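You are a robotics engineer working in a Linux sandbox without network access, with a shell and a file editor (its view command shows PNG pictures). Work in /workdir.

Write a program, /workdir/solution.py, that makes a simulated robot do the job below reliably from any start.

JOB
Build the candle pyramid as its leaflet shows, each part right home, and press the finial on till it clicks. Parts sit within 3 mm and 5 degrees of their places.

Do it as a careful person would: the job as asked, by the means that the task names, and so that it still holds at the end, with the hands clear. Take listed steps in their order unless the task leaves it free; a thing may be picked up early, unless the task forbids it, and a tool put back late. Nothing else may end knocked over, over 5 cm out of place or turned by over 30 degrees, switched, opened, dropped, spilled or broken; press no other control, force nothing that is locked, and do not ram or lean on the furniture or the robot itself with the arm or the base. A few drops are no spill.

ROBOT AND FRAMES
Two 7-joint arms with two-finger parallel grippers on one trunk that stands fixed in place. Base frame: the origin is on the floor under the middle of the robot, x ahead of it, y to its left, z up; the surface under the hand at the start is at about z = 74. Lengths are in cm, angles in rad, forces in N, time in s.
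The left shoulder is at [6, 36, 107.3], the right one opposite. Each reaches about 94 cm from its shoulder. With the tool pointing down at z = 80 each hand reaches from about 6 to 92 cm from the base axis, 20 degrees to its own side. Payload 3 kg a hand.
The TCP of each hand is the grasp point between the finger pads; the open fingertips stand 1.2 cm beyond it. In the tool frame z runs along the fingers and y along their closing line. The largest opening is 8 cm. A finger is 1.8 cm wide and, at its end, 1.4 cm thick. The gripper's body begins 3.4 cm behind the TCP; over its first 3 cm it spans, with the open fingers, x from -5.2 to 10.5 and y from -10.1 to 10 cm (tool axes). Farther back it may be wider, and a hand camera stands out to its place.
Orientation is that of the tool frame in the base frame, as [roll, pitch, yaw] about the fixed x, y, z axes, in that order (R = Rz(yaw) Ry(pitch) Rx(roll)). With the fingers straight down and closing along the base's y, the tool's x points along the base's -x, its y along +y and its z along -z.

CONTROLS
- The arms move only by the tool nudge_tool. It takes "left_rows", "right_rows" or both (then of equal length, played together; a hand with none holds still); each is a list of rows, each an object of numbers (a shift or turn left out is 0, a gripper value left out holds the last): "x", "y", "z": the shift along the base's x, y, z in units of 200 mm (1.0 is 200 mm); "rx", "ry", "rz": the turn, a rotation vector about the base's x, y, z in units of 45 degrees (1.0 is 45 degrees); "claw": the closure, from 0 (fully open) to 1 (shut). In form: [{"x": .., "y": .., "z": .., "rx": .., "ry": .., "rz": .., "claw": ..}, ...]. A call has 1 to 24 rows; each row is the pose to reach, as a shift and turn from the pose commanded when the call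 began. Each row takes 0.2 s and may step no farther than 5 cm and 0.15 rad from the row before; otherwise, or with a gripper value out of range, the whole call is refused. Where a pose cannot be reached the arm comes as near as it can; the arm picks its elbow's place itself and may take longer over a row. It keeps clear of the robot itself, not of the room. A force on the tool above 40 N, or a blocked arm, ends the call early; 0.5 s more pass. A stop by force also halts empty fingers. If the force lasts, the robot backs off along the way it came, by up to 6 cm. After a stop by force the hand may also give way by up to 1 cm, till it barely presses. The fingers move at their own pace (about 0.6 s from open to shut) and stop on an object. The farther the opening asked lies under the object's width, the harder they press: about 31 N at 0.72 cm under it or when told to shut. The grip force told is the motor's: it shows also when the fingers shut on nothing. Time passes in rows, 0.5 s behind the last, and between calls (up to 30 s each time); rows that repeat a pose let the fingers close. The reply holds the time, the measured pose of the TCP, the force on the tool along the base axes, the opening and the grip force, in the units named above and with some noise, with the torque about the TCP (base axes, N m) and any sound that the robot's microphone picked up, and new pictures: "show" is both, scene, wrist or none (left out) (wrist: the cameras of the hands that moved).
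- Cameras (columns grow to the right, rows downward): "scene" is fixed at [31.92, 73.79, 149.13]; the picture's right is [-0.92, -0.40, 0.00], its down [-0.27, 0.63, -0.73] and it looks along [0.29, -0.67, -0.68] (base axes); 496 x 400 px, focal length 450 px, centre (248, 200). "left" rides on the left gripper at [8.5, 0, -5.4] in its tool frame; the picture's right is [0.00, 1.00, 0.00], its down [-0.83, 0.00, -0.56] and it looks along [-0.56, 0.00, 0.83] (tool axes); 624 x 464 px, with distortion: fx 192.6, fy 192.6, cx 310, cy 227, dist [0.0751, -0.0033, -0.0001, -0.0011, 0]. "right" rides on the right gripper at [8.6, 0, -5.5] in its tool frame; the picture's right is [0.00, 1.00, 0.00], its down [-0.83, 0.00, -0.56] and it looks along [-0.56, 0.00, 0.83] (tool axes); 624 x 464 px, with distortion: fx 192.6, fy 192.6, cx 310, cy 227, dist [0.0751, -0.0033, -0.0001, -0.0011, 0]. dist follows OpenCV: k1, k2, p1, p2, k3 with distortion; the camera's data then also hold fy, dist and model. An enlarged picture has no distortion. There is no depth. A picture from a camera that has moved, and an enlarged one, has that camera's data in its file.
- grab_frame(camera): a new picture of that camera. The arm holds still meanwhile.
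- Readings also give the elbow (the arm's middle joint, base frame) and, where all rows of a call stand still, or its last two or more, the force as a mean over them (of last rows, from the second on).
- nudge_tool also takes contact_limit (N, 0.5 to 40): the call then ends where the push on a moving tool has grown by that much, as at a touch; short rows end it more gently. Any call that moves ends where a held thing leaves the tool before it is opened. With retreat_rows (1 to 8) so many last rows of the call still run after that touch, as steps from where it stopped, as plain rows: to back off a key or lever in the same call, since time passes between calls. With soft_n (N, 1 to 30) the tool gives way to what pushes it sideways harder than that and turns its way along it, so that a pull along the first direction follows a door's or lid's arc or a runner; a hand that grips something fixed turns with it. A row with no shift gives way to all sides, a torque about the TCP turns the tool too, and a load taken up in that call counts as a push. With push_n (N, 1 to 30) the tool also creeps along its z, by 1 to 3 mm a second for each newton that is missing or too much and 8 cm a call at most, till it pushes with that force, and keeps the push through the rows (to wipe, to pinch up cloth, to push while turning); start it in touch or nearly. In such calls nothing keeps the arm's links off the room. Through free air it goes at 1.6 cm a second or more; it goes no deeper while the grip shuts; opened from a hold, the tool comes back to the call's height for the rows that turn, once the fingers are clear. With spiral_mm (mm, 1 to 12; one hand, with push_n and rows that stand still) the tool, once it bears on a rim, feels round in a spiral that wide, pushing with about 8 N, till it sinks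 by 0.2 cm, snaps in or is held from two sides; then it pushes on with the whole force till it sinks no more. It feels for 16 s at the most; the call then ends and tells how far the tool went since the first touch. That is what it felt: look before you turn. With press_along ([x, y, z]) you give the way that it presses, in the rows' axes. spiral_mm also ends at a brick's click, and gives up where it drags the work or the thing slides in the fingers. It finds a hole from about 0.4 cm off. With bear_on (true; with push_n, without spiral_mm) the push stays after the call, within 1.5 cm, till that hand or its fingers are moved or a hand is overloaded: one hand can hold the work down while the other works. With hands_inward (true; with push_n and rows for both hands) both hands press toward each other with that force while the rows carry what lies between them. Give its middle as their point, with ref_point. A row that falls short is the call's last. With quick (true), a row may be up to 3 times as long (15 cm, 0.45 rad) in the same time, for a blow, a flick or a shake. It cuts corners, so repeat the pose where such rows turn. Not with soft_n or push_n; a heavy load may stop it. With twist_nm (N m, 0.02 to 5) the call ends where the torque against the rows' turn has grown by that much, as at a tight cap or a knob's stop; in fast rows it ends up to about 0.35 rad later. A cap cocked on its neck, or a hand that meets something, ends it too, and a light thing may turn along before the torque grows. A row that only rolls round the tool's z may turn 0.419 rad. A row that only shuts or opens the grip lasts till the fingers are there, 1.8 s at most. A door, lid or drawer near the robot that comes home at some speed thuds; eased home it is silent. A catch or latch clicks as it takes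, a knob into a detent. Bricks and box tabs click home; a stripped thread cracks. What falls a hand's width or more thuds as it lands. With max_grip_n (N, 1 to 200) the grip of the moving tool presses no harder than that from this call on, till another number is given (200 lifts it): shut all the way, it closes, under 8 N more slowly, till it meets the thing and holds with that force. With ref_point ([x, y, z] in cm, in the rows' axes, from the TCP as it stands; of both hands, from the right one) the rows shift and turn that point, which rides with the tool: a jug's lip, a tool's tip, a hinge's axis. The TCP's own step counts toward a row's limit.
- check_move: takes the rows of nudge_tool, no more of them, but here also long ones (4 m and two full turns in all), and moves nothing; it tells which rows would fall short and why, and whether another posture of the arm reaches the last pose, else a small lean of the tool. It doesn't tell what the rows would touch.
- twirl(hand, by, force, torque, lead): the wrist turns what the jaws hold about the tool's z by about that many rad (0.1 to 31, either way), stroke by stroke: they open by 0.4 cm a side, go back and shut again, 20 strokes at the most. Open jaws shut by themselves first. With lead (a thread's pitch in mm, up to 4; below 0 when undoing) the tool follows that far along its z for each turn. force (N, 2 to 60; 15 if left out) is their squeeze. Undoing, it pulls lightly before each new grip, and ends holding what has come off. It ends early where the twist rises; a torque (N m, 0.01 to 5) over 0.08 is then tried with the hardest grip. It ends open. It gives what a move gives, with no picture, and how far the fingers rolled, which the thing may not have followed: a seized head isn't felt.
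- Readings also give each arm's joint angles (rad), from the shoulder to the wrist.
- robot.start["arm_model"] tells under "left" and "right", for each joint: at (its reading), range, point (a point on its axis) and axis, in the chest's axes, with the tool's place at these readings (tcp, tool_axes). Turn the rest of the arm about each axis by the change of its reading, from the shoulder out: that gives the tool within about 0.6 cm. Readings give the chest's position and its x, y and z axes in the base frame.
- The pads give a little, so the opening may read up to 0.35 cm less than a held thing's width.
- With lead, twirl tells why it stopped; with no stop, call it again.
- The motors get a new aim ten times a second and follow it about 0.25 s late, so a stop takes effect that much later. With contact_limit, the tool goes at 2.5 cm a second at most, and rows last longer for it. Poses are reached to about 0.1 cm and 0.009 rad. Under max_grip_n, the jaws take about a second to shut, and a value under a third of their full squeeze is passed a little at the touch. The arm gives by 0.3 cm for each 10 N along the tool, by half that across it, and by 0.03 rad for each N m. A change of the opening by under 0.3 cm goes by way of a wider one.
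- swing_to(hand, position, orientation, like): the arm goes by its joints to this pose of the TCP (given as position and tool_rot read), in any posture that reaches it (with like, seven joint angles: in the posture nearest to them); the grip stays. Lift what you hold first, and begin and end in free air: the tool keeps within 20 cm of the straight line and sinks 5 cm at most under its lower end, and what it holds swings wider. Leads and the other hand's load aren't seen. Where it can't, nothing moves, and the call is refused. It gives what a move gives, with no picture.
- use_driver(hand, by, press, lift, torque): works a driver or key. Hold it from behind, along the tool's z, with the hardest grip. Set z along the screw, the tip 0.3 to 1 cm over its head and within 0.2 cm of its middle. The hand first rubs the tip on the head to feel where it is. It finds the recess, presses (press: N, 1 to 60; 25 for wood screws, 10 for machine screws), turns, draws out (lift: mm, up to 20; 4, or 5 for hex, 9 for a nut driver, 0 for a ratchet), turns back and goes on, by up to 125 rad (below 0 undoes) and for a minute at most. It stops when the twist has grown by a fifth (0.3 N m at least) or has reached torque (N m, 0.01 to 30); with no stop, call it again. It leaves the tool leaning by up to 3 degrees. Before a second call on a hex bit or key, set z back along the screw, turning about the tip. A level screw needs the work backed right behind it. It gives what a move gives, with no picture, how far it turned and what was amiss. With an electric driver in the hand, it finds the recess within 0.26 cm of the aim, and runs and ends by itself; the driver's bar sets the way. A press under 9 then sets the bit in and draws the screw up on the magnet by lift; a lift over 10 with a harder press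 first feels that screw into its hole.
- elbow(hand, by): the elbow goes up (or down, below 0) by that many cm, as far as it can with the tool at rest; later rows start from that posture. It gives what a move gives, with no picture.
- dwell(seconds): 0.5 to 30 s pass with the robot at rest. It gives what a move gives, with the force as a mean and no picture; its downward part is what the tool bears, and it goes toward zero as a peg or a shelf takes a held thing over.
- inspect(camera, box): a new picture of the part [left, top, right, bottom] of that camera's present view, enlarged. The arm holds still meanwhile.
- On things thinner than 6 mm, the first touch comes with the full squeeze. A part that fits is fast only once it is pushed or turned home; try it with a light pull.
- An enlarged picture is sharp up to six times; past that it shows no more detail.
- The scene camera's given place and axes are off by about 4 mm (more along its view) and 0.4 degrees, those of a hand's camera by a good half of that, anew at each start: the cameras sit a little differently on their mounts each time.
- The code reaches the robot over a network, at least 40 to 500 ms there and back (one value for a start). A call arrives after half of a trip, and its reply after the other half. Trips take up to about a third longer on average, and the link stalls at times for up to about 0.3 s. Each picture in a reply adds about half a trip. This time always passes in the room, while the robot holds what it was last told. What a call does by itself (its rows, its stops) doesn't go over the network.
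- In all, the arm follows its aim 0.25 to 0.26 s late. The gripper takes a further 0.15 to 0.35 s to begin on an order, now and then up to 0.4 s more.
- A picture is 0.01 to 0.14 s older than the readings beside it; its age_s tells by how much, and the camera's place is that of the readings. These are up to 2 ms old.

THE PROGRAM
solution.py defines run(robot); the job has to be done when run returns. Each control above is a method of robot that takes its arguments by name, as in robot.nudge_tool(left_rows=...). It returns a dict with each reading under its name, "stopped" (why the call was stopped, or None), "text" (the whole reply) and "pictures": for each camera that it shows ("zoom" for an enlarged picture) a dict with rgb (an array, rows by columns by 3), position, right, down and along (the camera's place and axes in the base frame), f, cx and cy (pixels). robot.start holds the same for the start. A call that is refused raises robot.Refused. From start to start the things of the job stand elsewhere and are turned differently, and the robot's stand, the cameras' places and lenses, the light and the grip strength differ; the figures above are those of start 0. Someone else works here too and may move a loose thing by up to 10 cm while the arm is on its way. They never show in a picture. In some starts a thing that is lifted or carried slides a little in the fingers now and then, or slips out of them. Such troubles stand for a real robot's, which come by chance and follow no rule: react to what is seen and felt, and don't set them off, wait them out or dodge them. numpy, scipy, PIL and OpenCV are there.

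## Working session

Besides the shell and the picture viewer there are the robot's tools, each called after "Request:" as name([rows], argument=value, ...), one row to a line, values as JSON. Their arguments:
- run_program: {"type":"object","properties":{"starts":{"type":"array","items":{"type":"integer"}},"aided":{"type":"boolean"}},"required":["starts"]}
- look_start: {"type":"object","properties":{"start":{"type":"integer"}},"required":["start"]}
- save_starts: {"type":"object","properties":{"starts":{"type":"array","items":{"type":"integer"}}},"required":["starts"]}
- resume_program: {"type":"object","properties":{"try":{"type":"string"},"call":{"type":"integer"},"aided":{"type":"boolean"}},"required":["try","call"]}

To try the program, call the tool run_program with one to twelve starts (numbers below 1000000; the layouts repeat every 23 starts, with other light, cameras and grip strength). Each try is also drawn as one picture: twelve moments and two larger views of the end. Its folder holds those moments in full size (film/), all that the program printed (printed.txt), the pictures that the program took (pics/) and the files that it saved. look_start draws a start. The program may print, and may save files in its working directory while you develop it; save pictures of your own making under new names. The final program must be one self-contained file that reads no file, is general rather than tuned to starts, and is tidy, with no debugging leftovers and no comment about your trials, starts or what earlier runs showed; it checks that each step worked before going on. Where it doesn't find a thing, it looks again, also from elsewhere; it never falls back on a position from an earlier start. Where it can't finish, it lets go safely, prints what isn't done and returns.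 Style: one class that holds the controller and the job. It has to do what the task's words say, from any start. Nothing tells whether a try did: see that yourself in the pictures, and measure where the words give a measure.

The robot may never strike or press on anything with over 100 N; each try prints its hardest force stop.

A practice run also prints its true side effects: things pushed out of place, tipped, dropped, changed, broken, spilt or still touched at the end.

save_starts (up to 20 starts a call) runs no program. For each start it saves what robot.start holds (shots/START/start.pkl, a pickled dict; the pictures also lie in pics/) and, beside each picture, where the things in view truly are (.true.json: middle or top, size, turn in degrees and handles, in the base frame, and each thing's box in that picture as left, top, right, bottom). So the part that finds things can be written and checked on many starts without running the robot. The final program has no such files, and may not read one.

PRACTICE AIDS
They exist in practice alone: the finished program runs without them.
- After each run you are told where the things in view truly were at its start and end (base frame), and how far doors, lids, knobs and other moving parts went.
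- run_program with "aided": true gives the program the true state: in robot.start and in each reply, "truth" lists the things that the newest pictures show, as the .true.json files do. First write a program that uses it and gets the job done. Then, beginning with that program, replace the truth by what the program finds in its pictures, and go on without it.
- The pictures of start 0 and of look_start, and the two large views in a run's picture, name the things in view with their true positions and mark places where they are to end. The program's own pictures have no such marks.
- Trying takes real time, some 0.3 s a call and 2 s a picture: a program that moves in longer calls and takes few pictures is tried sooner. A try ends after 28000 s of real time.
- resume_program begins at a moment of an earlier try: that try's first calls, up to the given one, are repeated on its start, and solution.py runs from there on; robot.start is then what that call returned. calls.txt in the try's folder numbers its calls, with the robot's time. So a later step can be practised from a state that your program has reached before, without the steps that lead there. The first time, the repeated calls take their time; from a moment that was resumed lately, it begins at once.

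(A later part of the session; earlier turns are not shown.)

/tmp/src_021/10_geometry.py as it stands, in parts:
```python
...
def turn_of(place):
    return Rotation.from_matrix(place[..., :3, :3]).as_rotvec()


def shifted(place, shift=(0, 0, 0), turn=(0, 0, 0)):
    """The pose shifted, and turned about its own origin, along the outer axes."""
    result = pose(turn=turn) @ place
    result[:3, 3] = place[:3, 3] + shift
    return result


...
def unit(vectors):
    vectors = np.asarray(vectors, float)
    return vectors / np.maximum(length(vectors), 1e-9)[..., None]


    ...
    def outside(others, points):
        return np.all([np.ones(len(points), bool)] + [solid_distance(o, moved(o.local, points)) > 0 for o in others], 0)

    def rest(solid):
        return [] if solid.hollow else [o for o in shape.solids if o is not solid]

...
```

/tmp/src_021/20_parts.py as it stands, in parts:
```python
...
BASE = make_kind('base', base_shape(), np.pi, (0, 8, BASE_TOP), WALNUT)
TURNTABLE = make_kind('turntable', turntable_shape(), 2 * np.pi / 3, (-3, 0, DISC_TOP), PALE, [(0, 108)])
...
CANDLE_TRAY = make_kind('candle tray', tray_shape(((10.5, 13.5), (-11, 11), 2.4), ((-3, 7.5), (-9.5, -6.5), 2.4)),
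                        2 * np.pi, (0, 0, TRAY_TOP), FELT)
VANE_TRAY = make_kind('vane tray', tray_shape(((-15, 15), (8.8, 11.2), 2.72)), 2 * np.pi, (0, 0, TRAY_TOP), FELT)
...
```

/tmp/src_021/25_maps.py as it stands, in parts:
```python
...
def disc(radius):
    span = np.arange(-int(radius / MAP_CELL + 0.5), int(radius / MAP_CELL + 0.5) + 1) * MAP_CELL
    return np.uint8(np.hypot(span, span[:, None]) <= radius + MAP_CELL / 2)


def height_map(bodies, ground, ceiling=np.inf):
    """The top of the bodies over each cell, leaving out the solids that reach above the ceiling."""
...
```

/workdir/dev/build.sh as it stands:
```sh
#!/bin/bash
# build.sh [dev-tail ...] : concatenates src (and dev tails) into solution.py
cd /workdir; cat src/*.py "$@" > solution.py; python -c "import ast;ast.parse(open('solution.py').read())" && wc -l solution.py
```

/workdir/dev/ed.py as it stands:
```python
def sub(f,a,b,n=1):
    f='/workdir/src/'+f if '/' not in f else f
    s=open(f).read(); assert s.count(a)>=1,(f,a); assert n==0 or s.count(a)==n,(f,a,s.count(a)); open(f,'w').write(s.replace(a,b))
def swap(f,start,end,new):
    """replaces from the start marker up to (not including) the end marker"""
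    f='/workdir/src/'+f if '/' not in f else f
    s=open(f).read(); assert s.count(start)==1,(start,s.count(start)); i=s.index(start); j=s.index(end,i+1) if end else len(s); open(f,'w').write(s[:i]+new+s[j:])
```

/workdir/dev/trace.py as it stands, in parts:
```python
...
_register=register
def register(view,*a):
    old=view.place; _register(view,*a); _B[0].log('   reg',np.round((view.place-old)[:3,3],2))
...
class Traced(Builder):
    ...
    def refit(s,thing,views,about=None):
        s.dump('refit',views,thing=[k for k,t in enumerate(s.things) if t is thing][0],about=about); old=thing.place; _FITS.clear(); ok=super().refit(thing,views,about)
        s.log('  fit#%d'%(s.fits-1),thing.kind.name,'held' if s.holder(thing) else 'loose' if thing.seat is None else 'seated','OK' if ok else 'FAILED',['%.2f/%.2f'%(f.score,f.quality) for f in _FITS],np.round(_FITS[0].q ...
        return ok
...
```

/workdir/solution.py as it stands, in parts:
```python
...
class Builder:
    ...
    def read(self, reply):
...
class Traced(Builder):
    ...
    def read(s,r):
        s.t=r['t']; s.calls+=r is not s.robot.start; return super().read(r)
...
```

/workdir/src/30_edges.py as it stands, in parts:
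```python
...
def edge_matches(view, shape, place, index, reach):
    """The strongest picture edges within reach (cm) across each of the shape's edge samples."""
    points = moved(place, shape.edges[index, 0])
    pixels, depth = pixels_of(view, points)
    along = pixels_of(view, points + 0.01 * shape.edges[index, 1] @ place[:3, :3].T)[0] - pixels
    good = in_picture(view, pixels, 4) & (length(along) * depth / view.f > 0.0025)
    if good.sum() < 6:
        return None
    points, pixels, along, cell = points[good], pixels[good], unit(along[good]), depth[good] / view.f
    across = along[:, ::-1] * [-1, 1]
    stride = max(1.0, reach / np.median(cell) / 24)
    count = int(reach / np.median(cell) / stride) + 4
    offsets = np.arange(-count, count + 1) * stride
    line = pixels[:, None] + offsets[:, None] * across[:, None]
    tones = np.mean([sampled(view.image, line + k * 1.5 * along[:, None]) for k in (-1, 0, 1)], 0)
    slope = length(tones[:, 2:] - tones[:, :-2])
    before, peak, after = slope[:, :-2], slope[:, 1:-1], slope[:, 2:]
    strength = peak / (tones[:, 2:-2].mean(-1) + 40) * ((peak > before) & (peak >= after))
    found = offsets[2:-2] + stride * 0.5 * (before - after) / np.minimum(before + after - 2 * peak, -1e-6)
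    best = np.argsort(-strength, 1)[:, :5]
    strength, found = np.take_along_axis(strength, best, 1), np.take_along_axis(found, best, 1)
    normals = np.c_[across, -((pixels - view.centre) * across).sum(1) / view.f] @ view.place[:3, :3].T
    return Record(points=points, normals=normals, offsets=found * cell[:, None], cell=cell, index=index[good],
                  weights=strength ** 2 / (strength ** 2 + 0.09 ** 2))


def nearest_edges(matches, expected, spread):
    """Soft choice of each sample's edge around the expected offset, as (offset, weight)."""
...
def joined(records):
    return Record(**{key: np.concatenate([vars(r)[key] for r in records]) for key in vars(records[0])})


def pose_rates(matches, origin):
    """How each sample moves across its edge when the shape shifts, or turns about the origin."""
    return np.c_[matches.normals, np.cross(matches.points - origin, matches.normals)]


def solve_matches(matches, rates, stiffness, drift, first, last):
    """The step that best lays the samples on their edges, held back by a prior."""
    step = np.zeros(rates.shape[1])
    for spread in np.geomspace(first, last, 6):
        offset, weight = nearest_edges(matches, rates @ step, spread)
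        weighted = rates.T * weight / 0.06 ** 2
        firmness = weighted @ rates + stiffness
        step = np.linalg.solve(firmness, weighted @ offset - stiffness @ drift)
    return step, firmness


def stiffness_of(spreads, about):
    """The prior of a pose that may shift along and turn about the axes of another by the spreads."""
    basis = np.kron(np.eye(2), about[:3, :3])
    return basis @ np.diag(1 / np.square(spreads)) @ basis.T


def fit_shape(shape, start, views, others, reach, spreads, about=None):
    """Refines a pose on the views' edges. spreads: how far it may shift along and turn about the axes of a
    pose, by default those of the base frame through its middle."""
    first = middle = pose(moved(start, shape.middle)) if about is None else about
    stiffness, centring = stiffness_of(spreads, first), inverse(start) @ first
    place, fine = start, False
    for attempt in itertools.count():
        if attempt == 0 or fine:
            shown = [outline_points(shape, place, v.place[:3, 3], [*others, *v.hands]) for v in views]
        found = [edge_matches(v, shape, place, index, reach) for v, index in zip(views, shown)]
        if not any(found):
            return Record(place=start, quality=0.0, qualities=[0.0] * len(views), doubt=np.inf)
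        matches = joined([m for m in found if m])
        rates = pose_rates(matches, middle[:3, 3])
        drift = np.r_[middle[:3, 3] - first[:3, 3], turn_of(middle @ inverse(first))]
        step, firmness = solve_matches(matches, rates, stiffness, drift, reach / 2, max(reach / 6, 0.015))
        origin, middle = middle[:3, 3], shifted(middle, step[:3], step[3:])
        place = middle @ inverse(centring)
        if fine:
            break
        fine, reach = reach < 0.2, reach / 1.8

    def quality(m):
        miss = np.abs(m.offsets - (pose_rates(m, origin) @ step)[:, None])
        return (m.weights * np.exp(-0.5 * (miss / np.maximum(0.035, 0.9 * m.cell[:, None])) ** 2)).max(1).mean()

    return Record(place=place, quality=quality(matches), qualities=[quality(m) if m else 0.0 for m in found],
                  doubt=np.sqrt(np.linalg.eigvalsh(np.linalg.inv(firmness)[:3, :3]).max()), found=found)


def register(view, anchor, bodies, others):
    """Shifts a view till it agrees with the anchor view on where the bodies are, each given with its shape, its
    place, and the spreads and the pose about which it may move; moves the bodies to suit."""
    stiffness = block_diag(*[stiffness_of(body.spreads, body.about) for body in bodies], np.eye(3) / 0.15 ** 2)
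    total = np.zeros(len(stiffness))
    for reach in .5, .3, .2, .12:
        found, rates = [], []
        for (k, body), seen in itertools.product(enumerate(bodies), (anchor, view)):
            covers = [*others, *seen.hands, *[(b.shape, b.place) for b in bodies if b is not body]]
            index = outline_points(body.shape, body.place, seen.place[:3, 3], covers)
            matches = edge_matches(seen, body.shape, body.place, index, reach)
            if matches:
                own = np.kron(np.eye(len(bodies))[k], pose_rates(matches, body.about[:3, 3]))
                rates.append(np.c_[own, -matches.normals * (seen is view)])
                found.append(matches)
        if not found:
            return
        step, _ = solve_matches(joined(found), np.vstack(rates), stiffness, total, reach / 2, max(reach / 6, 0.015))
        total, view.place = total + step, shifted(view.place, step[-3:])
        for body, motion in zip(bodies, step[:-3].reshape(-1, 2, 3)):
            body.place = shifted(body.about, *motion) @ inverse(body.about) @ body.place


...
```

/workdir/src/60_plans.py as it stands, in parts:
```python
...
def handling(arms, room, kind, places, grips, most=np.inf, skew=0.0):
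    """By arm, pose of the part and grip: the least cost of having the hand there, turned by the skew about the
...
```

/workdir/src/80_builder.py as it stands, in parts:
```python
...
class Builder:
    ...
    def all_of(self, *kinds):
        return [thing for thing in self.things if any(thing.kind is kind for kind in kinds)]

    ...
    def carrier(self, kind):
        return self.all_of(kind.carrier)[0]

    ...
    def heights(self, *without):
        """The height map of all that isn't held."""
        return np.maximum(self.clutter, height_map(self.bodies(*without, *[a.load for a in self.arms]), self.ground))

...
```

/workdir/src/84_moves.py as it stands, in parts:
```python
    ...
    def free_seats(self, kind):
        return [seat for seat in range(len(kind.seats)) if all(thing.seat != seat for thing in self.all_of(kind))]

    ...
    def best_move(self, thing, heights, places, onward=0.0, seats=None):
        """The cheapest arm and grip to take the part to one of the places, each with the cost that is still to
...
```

```bash
cd /workdir && dev/build.sh && awk 'length>120{print FILENAME":"FNR": "$0}' src/*.py; python -m pyflakes solution.py 2>&1 | head; python - <<'EOF'
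import re,ast,collections
s=open('/workdir/solution.py').read(); t=ast.parse(s)
names=collections.Counter(re.findall(r'[A-Za-z_]\w*',s))
defs=[n.name for n in ast.walk(t) if isinstance(n,ast.FunctionDef)]+[x.id for n in t.body if isinstance(n,ast.Assign) for x in ast.walk(n) if isinstance(x,ast.Name) and isinstance(x.ctx,ast.Store)]
print([d for d in defs if names[d]<2])
attrs=collections.Counter(n.attr for n in ast.walk(t) if isinstance(n,ast.Attribute) and isinstance(n.ctx,ast.Load))
kw={k.arg for n in ast.walk(t) if isinstance(n,ast.Call) and getattr(n.func,'id','')=='Record' for k in n.keywords}
print([k for k in kw if k and not attrs[k]])
for f in ast.walk(t):
    if isinstance(f,ast.FunctionDef):
        st={x.id for x in ast.walk(f) if isinstance(x,ast.Name) and isinstance(x.ctx,ast.Store)}|{a.arg for a in f.args.args}
        ld={x.id for x in ast.walk(f) if isinstance(x,ast.Name) and isinstance(x.ctx,ast.Load)}
        if st-ld-{'_','self'}: print(f.name,st-ld-{'_','self'})
EOF
```

```text
2232 solution.py
src/10_geometry.py:203:     kept = np.concatenate([outside(rest(s), s.edges[:, 0] - 0.06 * unit(s.edges[:, 2] + s.edges[:, 3])) for s in solids])
src/30_edges.py:145:                 rates.append(np.c_[pose_rates(matches, base[:3, 3]), camera * (1 - k), camera * k, -matches.normals * k])
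src/40_search.py:262:     _, labels, stats, _ = cv2.connectedComponentsWithStats(cv2.morphologyEx(np.uint8(mask), cv2.MORPH_OPEN, disc(radius)))
src/60_plans.py:33:     make_step(TURNTABLE, 2, BASE, [pose((0, 0, BASE_TOP + .19))], 2.8, [(0, 13.55, 1.2), (0, 11, 1.2), (0, 8, 1.2)], 3.2),
src/82_survey.py:5:         low = [(t.kind.shape, t.place) for t in self.all_of(BASE, CANDLE_TRAY, VANE_TRAY, TURNTABLE) if t is not without]
src/84_moves.py:7:         carriers = [carrier for carrier in self.all_of(kind.carrier) if carrier.kind is BASE or carrier.seat is not None]
src/84_moves.py:40:                     cost, aspect = (a[:, 0] for a in handling(self.arms, way.room, kind, [thing.place], grips, way.most, way.skew))
src/84_moves.py:74:         return Record(**vars(self.best_move(thing, self.heights(thing), places, seats=self.free_seats(kind))), aside=False)
python3.13: No module named pyflakes
['run', '__init__']
['index', 'qualities', 'found', 'doubt']
```

```bash
cd /workdir && python - <<'EOF'
exec(open('/workdir/dev/ed.py').read())
sub('10_geometry.py','''    kept = np.concatenate([outside(rest(s), s.edges[:, 0] - 0.06 * unit(s.edges[:, 2] + s.edges[:, 3])) for s in solids])
''','''    kept = np.concatenate([outside(rest(s), s.edges[:, 0] - 0.06 * unit(s.edges[:, 2:].sum(1))) for s in solids])
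''')
sub('30_edges.py','''                rates.append(np.c_[pose_rates(matches, base[:3, 3]), camera * (1 - k), camera * k, -matches.normals * k])
''','''                own = pose_rates(matches, base[:3, 3])
                rates.append(np.c_[own, camera * (1 - k), camera * k, -matches.normals * k])
''')
sub('30_edges.py','cell=cell, index=index[good],','cell=cell,')
swap('30_edges.py','        found = [edge_matches(v, shape','def register','''        found = [edge_matches(v, shape, place, index, reach) for v, index in zip(views, shown)]
        if not any(found):
            return Record(place=start, quality=0.0)
        matches = joined([m for m in found if m])
        rates = pose_rates(matches, middle[:3, 3])
        drift = np.r_[middle[:3, 3] - first[:3, 3], turn_of(middle @ inverse(first))]
        step = solve_matches(matches, rates, stiffness, drift, reach)
        middle = shifted(middle, step[:3], step[3:])
        place = middle @ inverse(centring)
        if fine:
            break
        fine, reach = reach < 0.2, reach / 1.8
    misses = (matches.offsets - (rates @ step)[:, None]) / np.maximum(0.035, 0.9 * matches.cell[:, None])
    return Record(place=place, quality=(matches.weights * np.exp(-0.5 * misses ** 2)).max(1).mean())


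''')
swap('30_edges.py','def solve_matches','def stiffness_of','''def solve_matches(matches, rates, stiffness, drift, reach):
    """The step that best lays the samples on their edges within reach, held back by a prior."""
    step = np.zeros(rates.shape[1])
    for spread in np.geomspace(reach / 2, max(reach / 6, 0.015), 6):
        offset, weight = nearest_edges(matches, rates @ step, spread)
        weighted = rates.T * weight / 0.06 ** 2
        step = np.linalg.solve(weighted @ rates + stiffness, weighted @ offset - stiffness @ drift)
    return step


''')
sub('30_edges.py','step, _ = solve_matches(joined(found), np.vstack(rates), stiffness, total, reach / 2, max(reach / 6, 0.015))','step = solve_matches(joined(found), np.vstack(rates), stiffness, total, reach)',2)
sub('40_search.py','''    _, labels, stats, _ = cv2.connectedComponentsWithStats(cv2.morphologyEx(np.uint8(mask), cv2.MORPH_OPEN, disc(radius)))
''','''    opened = cv2.morphologyEx(np.uint8(mask), cv2.MORPH_OPEN, disc(radius))
    _, labels, stats, _ = cv2.connectedComponentsWithStats(opened)
''')
sub('60_plans.py','''2.8, [(0, 13.55, 1.2), (0, 11, 1.2), (0, 8, 1.2)], 3.2),''','''2.8,
              [(0, 13.55, 1.2), (0, 11, 1.2), (0, 8, 1.2)], 3.2),''')
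sub('82_survey.py','''        low = [(t.kind.shape, t.place) for t in self.all_of(BASE, CANDLE_TRAY, VANE_TRAY, TURNTABLE) if t is not without]
        return cv2.erode(height_map(low, self.ground, self.ground + 3.3), disc(0.3))''','''        things = self.all_of(BASE, CANDLE_TRAY, VANE_TRAY, TURNTABLE)
        bodies = [(thing.kind.shape, thing.place) for thing in things if thing is not without]
        return cv2.erode(height_map(bodies, self.ground, self.ground + 3.3), disc(0.3))''')
sub('84_moves.py','''        carriers = [carrier for carrier in self.all_of(kind.carrier) if carrier.kind is BASE or carrier.seat is not None]
''','''        """The poses of the free seats, once their carrier stands in its place."""
        carriers = [thing for thing in self.all_of(kind.carrier) if thing.kind is BASE or thing.seat is not None]
''')
sub('84_moves.py','''                    cost, aspect = (a[:, 0] for a in handling(self.arms, way.room, kind, [thing.place], grips, way.most, way.skew))
                    better = cost + way.cost < costs
                    costs[better], aspects[better], skews[better] = cost[better] + way.cost, aspect[better], way.skew
''','''                    cost, aspect = handling(self.arms, way.room, kind, [thing.place], grips, way.most, way.skew)
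                    cost, aspect = cost[:, 0] + way.cost, aspect[:, 0]
                    better = cost < costs
                    costs[better], aspects[better], skews[better] = cost[better], aspect[better], way.skew
''')
sub('84_moves.py','''        return Record(**vars(self.best_move(thing, self.heights(thing), places, seats=self.free_seats(kind))), aside=False)
''','''        move = self.best_move(thing, self.heights(thing), places, seats=self.free_seats(kind))
        return Record(**vars(move), aside=False)
''')
sub('/workdir/dev/trace.py',"np.round(_FITS[0].qualities,2),","")
EOF
dev/build.sh dev/trace.py && awk 'length>120{print FILENAME":"FNR": "$0}' src/*.py; export OMP_NUM_THREADS=1; python dev/rp.py 025_103 311 312 224; python dev/t_reg.py 025_103 vane | head -8 | cut -c1-150; sed -n 68,100p src/30_edges.py
```

```text
2332 solution.py
311 hub True (65.68 -3.38 90.45 | -1.1 -1.6 116.9) (65.66 -3.41 90.45 | -0.7 -1.3 116.2)
312 vane True (63.65 -3.36 92.26 | -1.5 0.2 176.8) (63.66 -3.32 92.36 | -0.9 2.0 177.3)
224 vane True (64.64 -1.96 94.15 | -0.2 -1.7 120.0) (64.59 -1.88 94.13 | -0.5 -1.4 119.9)
025_103 162 vane IN   miss [0.05 0.01] new-old [-0.   -0.09 -0.05] joint-old [-0.   -0.1  -0.05] shift [ 0.1   0.02 -0.06] 0.3s
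025_103 176 vane MISS miss [-0.09  0.04] new-old [-0.02 -0.01  0.01] joint-old [-0.  0.  0.] shift [-0.   -0.01 -0.02] 0.3s
025_103 178 vane IN   miss [0.02 0.1 ] new-old [-0.01  0.    0.01] joint-old [-0.01  0.    0.01] shift [-0.03  0.01  0.01] 0.3s
025_103 215 vane IN   miss [-0.1   0.04] new-old [ 0.08  0.01 -0.03] joint-old [ 0.08  0.01 -0.03] shift [-0.05 -0.07 -0.01] 0.3s
025_103 224 vane MISS miss [-0.01 -0.03] new-old [-0.07  0.   -0.09] joint-old [-0.07  0.01 -0.1 ] shift [ 0.1  -0.02 -0.09] 0.3s
025_103 226 vane MISS miss [-0.07  0.02] new-old [-0.14  0.02 -0.02] joint-old [-0.14  0.03 -0.04] shift [ 0.11 -0.03 -0.09] 0.3s
025_103 228 vane MISS miss [-0.07  0.04] new-old [-0.11  0.   -0.02] joint-old [-0.11  0.01 -0.03] shift [ 0.1  -0.04 -0.09] 0.3s
025_103 230 vane MISS miss [-0.04 -0.03] new-old [-0.13  0.03 -0.02] joint-old [-0.13  0.03 -0.03] shift [ 0.1  -0.03 -0.09] 0.3s
        weighted = rates.T * weight / 0.06 ** 2
        step = np.linalg.solve(weighted @ rates + stiffness, weighted @ offset - stiffness @ drift)
    return step


def stiffness_of(spreads, about):
    """The prior of a pose that may shift along and turn about the axes of another by the spreads."""
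    basis = np.kron(np.eye(2), about[:3, :3])
    return basis @ np.diag(1 / np.square(spreads)) @ basis.T


def fit_shape(shape, start, views, others, reach, spreads, about=None):
    """Refines a pose on the views' edges. spreads: how far it may shift along and turn about the axes of a
    pose, by default those of the base frame through its middle."""
    first = middle = pose(moved(start, shape.middle)) if about is None else about
    stiffness, centring = stiffness_of(spreads, first), inverse(start) @ first
    place, fine = start, False
    for attempt in itertools.count():
        if attempt == 0 or fine:
            shown = [outline_points(shape, place, v.place[:3, 3], [*others, *v.hands]) for v in views]
        found = [edge_matches(v, shape, place, index, reach) for v, index in zip(views, shown)]
        if not any(found):
            return Record(place=start, quality=0.0)
        matches = joined([m for m in found if m])
        rates = pose_rates(matches, middle[:3, 3])
        drift = np.r_[middle[:3, 3] - first[:3, 3], turn_of(middle @ inverse(first))]
        step = solve_matches(matches, rates, stiffness, drift, reach)
        middle = shifted(middle, step[:3], step[3:])
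        place = middle @ inverse(centring)
        if fine:
            break
        fine, reach = reach < 0.2, reach / 1.8
    misses = (matches.offsets - (rates @ step)[:, None]) / np.maximum(0.035, 0.9 * matches.cell[:, None])Traceback (most recent call last):
  File "/workdir/dev/t_reg.py", line 31, in <module>
    print(r,n,name,'IN  ' if rest[2]<1 else 'MISS','miss',about[:3,:3].T[:2,:2]@rest[:2],'new-old',res[2]-res[0],'joint-old',res[1]-res[0],'shift',sh,'%.1fs'%t0,flush=True)
    ~~~~~^^^^^^^^^^^^^^^^^^^^^^^^^^^^^^^^^^^^^^^^^^^^^^^^^^^^^^^^^^^^^^^^^^^^^^^^^^^^^^^^^^^^^^^^^^^^^^^^^^^^^^^^^^^^^^^^^^^^^^^^^^^^^^^^^^^^^^^^^^^^^^^^^^^^^^^^^^^^^^^^^^^
BrokenPipeError: [Errno 32] Broken pipe
Exception ignored on flushing sys.stdout:
BrokenPipeError: [Errno 32] Broken pipe
```

Request:
run_program(starts=[121,126,116,123,124,128,129,130,131,134])

```text
start 121: the program ran to its end; ended at 1515 s after 771 calls; force stops 0; side effects: none; picture: runs/026_start121/film.png
truly, at the start (base frame, cm): pyramid base middle [62.8, 15.6, 76.6], turned -178.0 degrees; turntable middle [70.5, 47.5, 83.4], turned -90.0 degrees; wooden fir tree middle [72.2, 60.6, 77.0], turned -120.0 degrees; wooden toadstool middle [91.2, 54.7, 76.3], turned 97.0 degrees; wooden acorn middle [57.4, 41.5, 77.5], turned 132.0 degrees; candle middle [81.0, 51.0, 78.1], turned -90.0 degrees; candle middle [81.0, 45.5, 78.1], turned -90.0 degrees; candle middle [81.0, 40.0, 78.1], turned -90.0 degrees; candle middle [81.0, 34.5, 78.1], turned -90.0 degrees; turned pillar middle [68.5, 34.5, 81.9], turned -90.0 degrees; turned pillar middle [74.5, 34.5, 81.9], turned -90.0 degrees; bridge bar middle [78.6, -24.9, 75.6], turned 48.0 degrees; vane hub middle [54.6, -25.4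, 75.7], turned 111.0 degrees; vane middle [56.0, -7.5, 76.7], turned -90.0 degrees; vane middle [63.1, -11.5, 75.6], turned 66.0 degrees; vane middle [91.3, 17.9, 74.7], turned -22.0 degrees
truly, at the end (base frame, cm): pyramid base middle [62.7, 15.6, 76.6], turned -178.0 degrees; turntable middle [62.7, 15.6, 84.9], turned -44.0 degrees; wooden fir tree middle [60.0, 12.8, 80.2], turned -127.0 degrees; wooden toadstool middle [66.6, 14.6, 79.5], turned -104.0 degrees; wooden acorn middle [61.6, 19.4, 79.8], turned 146.0 degrees; candle middle [68.0, 22.3, 79.6], turned 66.0 degrees; candle middle [57.4, 8.8, 79.6], turned -7.0 degrees; candle middle [57.0, 21.9, 79.6], turned 0.0 degrees; candle middle [68.5, 9.1, 79.6], turned -43.0 degrees; turned pillar middle [54.9, 15.4, 81.7], turned -62.0 degrees; turned pillar middle [70.5, 15.8, 81.7], turned -49.0 degrees; bridge bar middle [62.7, 15.6, 87.9], turned -179.0 degrees; vane hub middle [62.8, 15.6, 91.4], turned -15.0 degrees; vane middle [67.8, 20.5, 92.3], turned 45.0 degrees; vane middle [56.0, 17.5, 92.3], turned 165.0 degrees; vane middle [64.5, 8.8, 92.3], turned -75.0 degrees
The pyramid is built.
t 1515 cpu 494

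start 126: the program ran to its end; ended at 1741 s after 855 calls; force stops 0; side effects: none; picture: runs/026_start126/film.png
truly, at the start (base frame, cm): pyramid base middle [65.6, -3.4, 76.6], turned -89.0 degrees; turntable middle [60.2, 27.8, 83.4], turned -74.0 degrees; wooden fir tree middle [49.5, 3.3, 75.0], turned 173.0 degrees; wooden toadstool middle [51.7, 14.5, 77.2], turned -169.0 degrees; wooden acorn middle [59.0, 39.9, 76.6], turned -73.0 degrees; candle middle [76.0, 31.0, 78.1], turned -90.0 degrees; candle middle [76.0, 25.5, 78.1], turned -90.0 degrees; candle middle [76.0, 20.0, 78.1], turned -90.0 degrees; candle middle [76.0, 14.5, 78.1], turned -90.0 degrees; turned pillar middle [63.5, 14.5, 81.9], turned -90.0 degrees; turned pillar middle [69.5, 14.5, 81.9], turned -90.0 degrees; bridge bar middle [45.4, -31.8, 74.7], turned 92.0 degrees; vane hub middle [55.3, -54.2, 74.9], turned 121.0 degrees; vane middle [49.2, -7.9, 74.7], turned -104.0 degrees; vane middle [56.2, -27.5, 76.7], turned -90.0 degrees; vane middle [61.4, -27.5, 76.7], turned -90.0 degrees
truly, at the end (base frame, cm): pyramid base middle [65.6, -3.4, 76.6], turned -89.0 degrees; turntable middle [65.6, -3.4, 84.9], turned 44.0 degrees; wooden fir tree middle [61.8, -4.4, 80.2], turned -44.0 degrees; wooden toadstool middle [68.4, -6.3, 79.5], turned -16.0 degrees; wooden acorn middle [66.7, 0.5, 79.8], turned 136.0 degrees; candle middle [72.3, -8.8, 79.6], turned -164.0 degrees; candle middle [58.9, 1.9, 79.6], turned -118.0 degrees; candle middle [59.1, -9.0, 79.6], turned 45.0 degrees; candle middle [72.1, 2.2, 79.6], turned -150.0 degrees; turned pillar middle [65.5, 4.4, 81.7], turned -45.0 degrees; turned pillar middle [65.7, -11.3, 81.7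], turned 131.0 degrees; bridge bar middle [65.6, -3.4, 87.9], turned 91.0 degrees; vane hub middle [65.6, -3.4, 91.4], turned -30.0 degrees; vane middle [59.5, -6.9, 92.3], turned -150.0 degrees; vane middle [65.6, -10.4, 92.3], turned -90.0 degrees; vane middle [71.7, 0.1, 92.3], turned 30.0 degrees
Setback: the vane is not where it was expected
The pyramid is built.
t 1741 cpu 631

start 116: the program ran to its end; ended at 1031 s after 623 calls; force stops 0; side effects: none; picture: runs/026_start116/film.png
truly, at the start (base frame, cm): pyramid base middle [67.2, 9.6, 76.6], turned -91.0 degrees; turntable middle [63.4, 39.3, 83.4], turned -95.0 degrees; wooden fir tree middle [47.1, 49.6, 77.0], turned -73.0 degrees; wooden toadstool middle [49.7, 17.2, 76.3], turned -28.0 degrees; wooden acorn middle [52.3, 10.3, 76.6], turned 67.0 degrees; candle middle [79.0, 46.7, 78.1], turned -92.0 degrees; candle middle [78.9, 41.2, 78.1], turned -92.0 degrees; candle middle [78.7, 35.7, 78.1], turned -92.0 degrees; candle middle [78.6, 30.2, 78.1], turned -92.0 degrees; turned pillar middle [66.1, 30.6, 81.9], turned -92.0 degrees; turned pillar middle [72.1, 30.4, 81.9], turned -92.0 degrees; bridge bar middle [70.7, -23.8, 75.6], turned 3.0 degrees; vane hub middle [57.1, -25.8, 75.8], turned -174.0 degrees; vane middle [51.6, -12.3, 76.7], turned -87.0 degrees; vane middle [56.8, -12.0, 76.7], turned -87.0 degrees; vane middle [61.9, -11.7, 76.7], turned -87.0 degrees
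truly, at the end (base frame, cm): pyramid base middle [67.2, 9.7, 76.6], turned -91.0 degrees; turntable middle [67.2, 9.7, 84.9], turned 165.0 degrees; wooden fir tree middle [70.1, 6.9, 80.2], turned -127.0 degrees; wooden toadstool middle [68.2, 13.6, 79.5], turned -17.0 degrees; wooden acorn middle [63.3, 8.6, 79.8], turned 40.0 degrees; candle middle [60.7, 15.3, 79.6], turned -179.0 degrees; candle middle [73.7, 4.0, 79.6], turned -31.0 degrees; candle middle [73.9, 15.1, 79.6], turned 14.0 degrees; candle middle [60.6, 4.3, 79.6], turned -118.0 degrees; turned pillar middle [67.4, 17.5, 81.7], turned -118.0 degrees; turned pillar middle [67.1, 1.9, 81.7], turned 59.0 degrees; bridge bar middle [67.2, 9.6, 87.9], turned 89.0 degrees; vane hub middle [67.2, 9.7, 91.4], turned 166.0 degrees; vane middle [65.4, 16.5, 92.3], turned 106.0 degrees; vane middle [74.0, 8.0, 92.3], turned -14.0 degrees; vane middle [72.1, 14.8, 92.3], turned 46.0 degrees
The pyramid is built.
t 1031 cpu 149

start 123: the program ran to its end; ended at 1447 s after 780 calls; force stops 0; side effects: none; picture: runs/026_start123/film.png
truly, at the start (base frame, cm): pyramid base middle [58.2, 5.9, 76.6], turned -88.0 degrees; turntable middle [61.1, 39.4, 83.4], turned 66.0 degrees; wooden fir tree middle [55.0, 20.6, 77.9], turned 8.0 degrees; wooden toadstool middle [84.2, 18.3, 76.3], turned -75.0 degrees; wooden acorn middle [43.3, 30.3, 76.6], turned 14.0 degrees; candle middle [76.0, 41.0, 78.1], turned -90.0 degrees; candle middle [76.0, 35.5, 78.1], turned -90.0 degrees; candle middle [76.0, 30.0, 78.1], turned -90.0 degrees; candle middle [76.0, 24.5, 78.1], turned -90.0 degrees; turned pillar middle [63.5, 24.5, 81.9], turned -90.0 degrees; turned pillar middle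 [69.5, 24.5, 81.9], turned -90.0 degrees; bridge bar middle [62.3, -39.4, 75.3], turned 72.0 degrees; vane hub middle [50.4, -32.1, 75.8], turned -78.0 degrees; vane middle [48.0, -19.4, 75.3], turned 105.0 degrees; vane middle [56.2, -17.5, 76.7], turned -90.0 degrees; vane middle [61.4, -17.5, 76.7], turned -90.0 degrees
truly, at the end (base frame, cm): pyramid base middle [58.2, 5.9, 76.6], turned -88.0 degrees; turntable middle [58.2, 5.9, 84.9], turned 151.0 degrees; wooden fir tree middle [60.3, 2.5, 80.2], turned 152.0 degrees; wooden toadstool middle [60.1, 9.5, 79.5], turned -167.0 degrees; wooden acorn middle [54.2, 5.8, 79.8], turned 109.0 degrees; candle middle [51.4, 11.1, 79.6], turned 124.0 degrees; candle middle [64.6, 11.7, 79.6], turned -74.0 degrees; candle middle [51.9, 0.1, 79.6], turned -58.0 degrees; candle middle [65.0, 0.6, 79.6], turned -43.0 degrees; turned pillar middle [58.0, 13.7, 81.7], turned 134.0 degrees; turned pillar middle [58.5, -1.9, 81.7], turned -113.0 degrees; bridge bar middle [58.2, 5.9, 87.9], turned 92.0 degrees; vane hub middle [58.2, 5.9, 91.4], turned -117.0 degrees; vane middle [51.2, 5.4, 92.4], turned -177.0 degrees; vane middle [62.1, 0.0, 92.0], turned -57.0 degrees; vane middle [52.4, 9.7, 77.4], turned 29.0 degrees
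Setback: the vane is not where it was expected
Setback: no vane is in sight
Setback: no vane is in sight
Setback: no vane is in sight
CUT stuck
t 1447 cpu 324

start 124: the program ran to its end; ended at 1189 s after 616 calls; force stops 0; side effects: none; picture: runs/026_start124/film.png
truly, at the start (base frame, cm): pyramid base middle [66.0, 5.0, 76.6], turned -90.0 degrees; turntable middle [65.5, 37.5, 83.4], turned -90.0 degrees; wooden fir tree middle [56.4, 48.8, 77.0], turned 9.0 degrees; wooden toadstool middle [50.8, 8.2, 76.3], turned -74.0 degrees; wooden acorn middle [52.0, -4.4, 76.6], turned 88.0 degrees; candle middle [76.0, 41.0, 78.1], turned -90.0 degrees; candle middle [76.0, 35.5, 78.1], turned -90.0 degrees; candle middle [76.0, 30.0, 78.1], turned -90.0 degrees; candle middle [76.0, 24.5, 78.1], turned -90.0 degrees; turned pillar middle [63.5, 24.5, 81.9], turned -90.0 degrees; turned pillar middle [69.5, 24.5, 81.9], turned -90.0 degrees; bridge bar middle [67.1, -29.3, 75.6], turned 179.0 degrees; vane hub middle [48.6, -28.6, 75.8], turned 75.0 degrees; vane middle [85.1, 1.5, 74.7], turned 6.0 degrees; vane middle [56.2, -17.5, 76.7], turned -90.0 degrees; vane middle [61.4, -17.5, 76.7], turned -90.0 degrees
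truly, at the end (base frame, cm): pyramid base middle [66.0, 5.0, 76.6], turned -90.0 degrees; turntable middle [66.0, 5.0, 84.9], turned 90.0 degrees; wooden fir tree middle [64.0, 1.5, 80.2], turned 1.0 degrees; wooden toadstool middle [70.0, 5.0, 79.5], turned -96.0 degrees; wooden acorn middle [64.0, 8.5, 79.8], turned 61.0 degrees; candle middle [59.4, 10.5, 79.6], turned -155.0 degrees; candle middle [72.6, -0.6, 79.6], turned -116.0 degrees; candle middle [59.4, -0.5, 79.6], turned -51.0 degrees; candle middle [72.6, 10.6, 79.6], turned -153.0 degrees; turned pillar middle [66.0, -2.8, 81.7], turned 45.0 degrees; turned pillar middle [66.0, 12.8, 81.7], turned -29.0 degrees; bridge bar middle [66.0, 5.0, 87.9], turned -90.0 degrees; vane hub middle [66.0, 5.0, 91.4], turned 61.0 degrees; vane middle [69.6, -1.0, 92.3], turned -59.0 degrees; vane middle [69.4, 11.1, 92.3], turned 61.0 degrees; vane middle [73.0, 5.1, 92.3], turned 1.0 degrees
The pyramid is built.
t 1188 cpu 163

start 128: the program ran to its end; ended at 1503 s after 831 calls; force stops 2, the hardest at 40 N; side effects: none; picture: runs/026_start128/film.png
truly, at the start (base frame, cm): pyramid base middle [65.5, -3.6, 76.6], turned -91.0 degrees; turntable middle [65.5, 27.5, 83.4], turned -90.0 degrees; wooden fir tree middle [56.7, 12.2, 77.9], turned -46.0 degrees; wooden toadstool middle [88.5, 20.9, 76.3], turned -23.0 degrees; wooden acorn middle [46.4, 27.3, 76.6], turned -78.0 degrees; candle middle [76.0, 31.0, 78.1], turned -90.0 degrees; candle middle [76.0, 25.5, 78.1], turned -90.0 degrees; candle middle [76.0, 20.0, 78.1], turned -90.0 degrees; candle middle [76.0, 14.5, 78.1], turned -90.0 degrees; turned pillar middle [63.5, 14.5, 81.9], turned -90.0 degrees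; turned pillar middle [69.5, 14.5, 81.9], turned -90.0 degrees; bridge bar middle [64.5, -45.1, 75.6], turned -103.0 degrees; vane hub middle [53.4, -44.9, 75.8], turned -61.0 degrees; vane middle [46.0, -28.8, 74.9], turned -88.0 degrees; vane middle [48.0, -9.4, 74.7], turned 64.0 degrees; vane middle [84.2, -6.8, 74.7], turned -28.0 degrees
truly, at the end (base frame, cm): pyramid base middle [65.5, -3.7, 76.6], turned -91.0 degrees; turntable middle [65.5, -3.6, 84.9], turned -60.0 degrees; wooden fir tree middle [69.0, -5.6, 80.2], turned 94.0 degrees; wooden toadstool middle [65.5, 0.4, 79.5], turned -119.0 degrees; wooden acorn middle [62.0, -5.6, 79.8], turned -2.0 degrees; candle middle [72.0, -9.3, 79.6], turned 134.0 degrees; candle middle [59.0, 2.0, 79.6], turned 45.0 degrees; candle middle [58.8, -9.1, 79.6], turned 45.0 degrees; candle middle [72.1, 1.8, 79.6], turned -92.0 degrees; turned pillar middle [65.4, -11.4, 81.7], turned 137.0 degrees; turned pillar middle [65.6, 4.1, 81.7], turned 90.0 degrees; bridge bar middle [65.6, -3.6, 87.9], turned 90.0 degrees; vane hub middle [65.6, -3.6, 91.4], turned -16.0 degrees; vane middle [70.6, 1.3, 92.3], turned 44.0 degrees; vane middle [72.3, -5.5, 92.3], turned -16.0 degrees; vane middle [58.8, -1.7, 92.3], turned 164.0 degrees
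Setback: it found no way there; nothing moved
Setback: the vane slipped out of the fingers
Setback: no vane is in sight
Setback: it found no way there; nothing moved
The pyramid is built.
t 1503 cpu 310

start 129: the program ran to its end; ended at 1052 s after 635 calls; force stops 0; side effects: none; picture: runs/026_start129/film.png
truly, at the start (base frame, cm): pyramid base middle [66.0, 5.0, 76.6], turned -90.0 degrees; turntable middle [63.6, 36.3, 83.4], turned 154.0 degrees; wooden fir tree middle [54.8, 49.9, 77.0], turned 107.0 degrees; wooden toadstool middle [49.4, 27.7, 77.2], turned 139.0 degrees; wooden acorn middle [48.9, 16.5, 76.6], turned -13.0 degrees; candle middle [76.0, 41.0, 78.1], turned -90.0 degrees; candle middle [76.0, 35.5, 78.1], turned -90.0 degrees; candle middle [76.0, 30.0, 78.1], turned -90.0 degrees; candle middle [76.0, 24.5, 78.1], turned -90.0 degrees; turned pillar middle [63.5, 24.5, 81.9], turned -90.0 degrees; turned pillar middle [69.5, 24.5, 81.9], turned -90.0 degrees; bridge bar middle [60.5, -39.7, 75.4], turned 84.0 degrees; vane hub middle [76.9, -37.2, 75.6], turned -152.0 degrees; vane middle [48.3, 4.5, 74.7], turned 105.0 degrees; vane middle [46.0, -23.7, 74.7], turned 84.0 degrees; vane middle [61.8, -18.7, 76.7], turned -91.0 degrees
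truly, at the end (base frame, cm): pyramid base middle [66.0, 5.0, 76.6], turned -90.0 degrees; turntable middle [66.0, 5.0, 84.9], turned 1.0 degrees; wooden fir tree middle [62.4, 6.9, 80.2], turned -57.0 degrees; wooden toadstool middle [66.1, 1.0, 79.5], turned 91.0 degrees; wooden acorn middle [69.4, 7.1, 79.8], turned -31.0 degrees; candle middle [59.4, 10.5, 79.6], turned 166.0 degrees; candle middle [72.7, -0.5, 79.6], turned 60.0 degrees; candle middle [72.6, 10.6, 79.6], turned -22.0 degrees; candle middle [59.4, -0.5, 79.6], turned -133.0 degrees; turned pillar middle [65.9, 12.8, 81.7], turned -1.0 degrees; turned pillar middle [66.0, -2.8, 81.7], turned -118.0 degrees; bridge bar middle [66.0, 5.0, 87.9], turned -90.0 degrees; vane hub middle [66.0, 5.0, 91.4], turned -30.0 degrees; vane middle [59.9, 8.5, 92.3], turned 150.0 degrees; vane middle [65.9, 12.0, 92.3], turned 90.0 degrees; vane middle [72.0, 8.6, 92.3], turned 30.0 degrees
The pyramid is built.
t 1052 cpu 176

start 130: the program ran to its end; ended at 1296 s after 639 calls; force stops 0; side effects: none; picture: runs/026_start130/film.png
truly, at the start (base frame, cm): pyramid base middle [66.0, 0.0, 76.6], turned -90.0 degrees; turntable middle [63.0, 32.2, 83.4], turned -179.0 degrees; wooden fir tree middle [58.0, 16.4, 77.9], turned 44.0 degrees; wooden toadstool middle [47.5, 8.7, 76.3], turned 50.0 degrees; wooden acorn middle [46.3, 20.9, 76.6], turned 55.0 degrees; candle middle [76.0, 36.0, 78.1], turned -90.0 degrees; candle middle [76.0, 30.5, 78.1], turned -90.0 degrees; candle middle [76.0, 25.0, 78.1], turned -90.0 degrees; candle middle [76.0, 19.5, 78.1], turned -90.0 degrees; turned pillar middle [63.5, 19.5, 81.9], turned -90.0 degrees; turned pillar middle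 [69.5, 19.5, 81.9], turned -90.0 degrees; bridge bar middle [68.2, -40.5, 75.6], turned -127.0 degrees; vane hub middle [46.4, -46.5, 74.9], turned 138.0 degrees; vane middle [51.0, -22.5, 76.7], turned -90.0 degrees; vane middle [56.2, -22.5, 76.7], turned -90.0 degrees; vane middle [48.5, -1.3, 74.7], turned 60.0 degrees
truly, at the end (base frame, cm): pyramid base middle [66.0, 0.0, 76.6], turned -90.0 degrees; turntable middle [66.0, 0.0, 84.9], turned 89.0 degrees; wooden fir tree middle [63.9, -3.3, 80.2], turned 144.0 degrees; wooden toadstool middle [70.0, 0.0, 79.5], turned 41.0 degrees; wooden acorn middle [64.1, 3.6, 79.8], turned 20.0 degrees; candle middle [72.6, -5.5, 79.6], turned 26.0 degrees; candle middle [59.5, 5.5, 79.6], turned -91.0 degrees; candle middle [59.4, -5.6, 79.6], turned 88.0 degrees; candle middle [72.5, 5.6, 79.6], turned -44.0 degrees; turned pillar middle [66.0, -7.8, 81.7], turned 40.0 degrees; turned pillar middle [66.0, 7.8, 81.7], turned -120.0 degrees; bridge bar middle [66.0, 0.0, 87.9], turned -90.0 degrees; vane hub middle [66.0, 0.1, 91.4], turned 59.0 degrees; vane middle [69.6, 6.1, 92.3], turned 59.0 degrees; vane middle [59.0, 0.2, 92.3], turned 179.0 degrees; vane middle [69.4, -6.1, 92.3], turned -61.0 degrees
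The pyramid is built.
t 1296 cpu 181

start 131: the program ran to its end; ended at 1251 s after 654 calls; force stops 0; side effects: none; picture: runs/026_start131/film.png
truly, at the start (base frame, cm): pyramid base middle [64.3, 6.4, 76.6], turned 173.0 degrees; turntable middle [86.2, 19.8, 82.9], turned 175.0 degrees; wooden fir tree middle [48.4, 15.9, 77.0], turned -71.0 degrees; wooden toadstool middle [68.4, 43.9, 77.2], turned 176.0 degrees; wooden acorn middle [48.7, 25.2, 77.5], turned -74.0 degrees; candle middle [76.0, 41.0, 78.1], turned -90.0 degrees; candle middle [76.0, 35.5, 78.1], turned -90.0 degrees; candle middle [76.0, 30.0, 78.1], turned -90.0 degrees; candle middle [76.0, 24.5, 78.1], turned -90.0 degrees; turned pillar middle [63.5, 24.5, 81.9], turned -90.0 degrees; turned pillar middle [69.5, 24.5, 81.9], turned -90.0 degrees; bridge bar middle [70.9, -37.9, 75.4], turned -122.0 degrees; vane hub middle [48.6, -25.6, 75.8], turned -125.0 degrees; vane middle [47.1, -13.8, 75.2], turned 104.0 degrees; vane middle [55.8, -43.4, 74.7], turned 170.0 degrees; vane middle [61.4, -17.5, 76.7], turned -90.0 degrees
truly, at the end (base frame, cm): pyramid base middle [64.3, 6.4, 76.6], turned 173.0 degrees; turntable middle [64.3, 6.4, 84.9], turned -7.0 degrees; wooden fir tree middle [63.8, 2.5, 80.2], turned -84.0 degrees; wooden toadstool middle [68.0, 8.0, 79.5], turned 10.0 degrees; wooden acorn middle [61.1, 8.8, 79.8], turned -59.0 degrees; candle middle [59.6, 13.6, 79.6], turned 113.0 degrees; candle middle [58.0, 0.5, 79.6], turned -113.0 degrees; candle middle [70.6, 12.3, 79.6], turned 83.0 degrees; candle middle [69.0, -0.8, 79.6], turned -67.0 degrees; turned pillar middle [72.0, 5.5, 81.7], turned -48.0 degrees; turned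 pillar middle [56.5, 7.4, 81.7], turned 107.0 degrees; bridge bar middle [64.3, 6.5, 87.9], turned -7.0 degrees; vane hub middle [64.3, 6.4, 91.4], turned -69.0 degrees; vane middle [61.8, 13.0, 92.3], turned 111.0 degrees; vane middle [59.9, 1.0, 92.3], turned -129.0 degrees; vane middle [68.7, 11.9, 92.3], turned 51.0 degrees
Setback: something is in the way of the vane
The pyramid is built.
t 1251 cpu 197

start 134: the program ran to its end; ended at 1463 s after 683 calls; force stops 0; side effects: none; picture: runs/026_start134/film.png
truly, at the start (base frame, cm): pyramid base middle [75.8, 11.4, 76.6], turned 2.0 degrees; turntable middle [68.3, 44.3, 83.4], turned 92.0 degrees; wooden fir tree middle [52.1, 45.6, 77.0], turned -97.0 degrees; wooden toadstool middle [63.5, 29.6, 77.2], turned 100.0 degrees; wooden acorn middle [56.3, 34.0, 77.5], turned -139.0 degrees; candle middle [82.6, 46.4, 78.1], turned -91.0 degrees; candle middle [82.5, 40.9, 78.1], turned -91.0 degrees; candle middle [82.4, 35.4, 78.1], turned -91.0 degrees; candle middle [82.3, 29.9, 78.1], turned -91.0 degrees; turned pillar middle [69.8, 30.1, 81.9], turned -91.0 degrees; turned pillar middle [75.8, 30.0, 81.9], turned -91.0 degrees; bridge bar middle [78.0, -34.4, 75.3], turned -94.0 degrees; vane hub middle [54.8, -23.5, 75.8], turned 167.0 degrees; vane middle [55.8, -13.0, 76.7], turned -90.0 degrees; vane middle [61.0, -13.0, 76.7], turned -90.0 degrees; vane middle [66.2, -13.0, 76.7], turned -90.0 degrees
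truly, at the end (base frame, cm): pyramid base middle [75.8, 11.4, 76.6], turned 2.0 degrees; turntable middle [75.8, 11.5, 84.9], turned 3.0 degrees; wooden fir tree middle [76.0, 7.4, 80.2], turned -5.0 degrees; wooden toadstool middle [79.2, 13.6, 79.5], turned 61.0 degrees; wooden acorn middle [72.2, 13.3, 79.8], turned -92.0 degrees; candle middle [81.5, 5.1, 79.6], turned -176.0 degrees; candle middle [81.2, 18.2, 79.6], turned -58.0 degrees; candle middle [70.5, 4.6, 79.6], turned 60.0 degrees; candle middle [70.1, 17.8, 79.6], turned -58.0 degrees; turned pillar middle [83.6, 11.7, 81.7], turned 31.0 degrees; turned pillar middle [68.0, 11.2, 81.7], turned -75.0 degrees; bridge bar middle [75.8, 11.4, 87.9], turned -178.0 degrees; vane hub middle [75.8, 11.5, 91.4], turned 165.0 degrees; vane middle [74.1, 18.3, 92.3], turned 105.0 degrees; vane middle [82.6, 9.6, 92.3], turned -15.0 degrees; vane middle [80.8, 16.4, 92.3], turned 45.0 degrees
The pyramid is built.
t 1463 cpu 220
```

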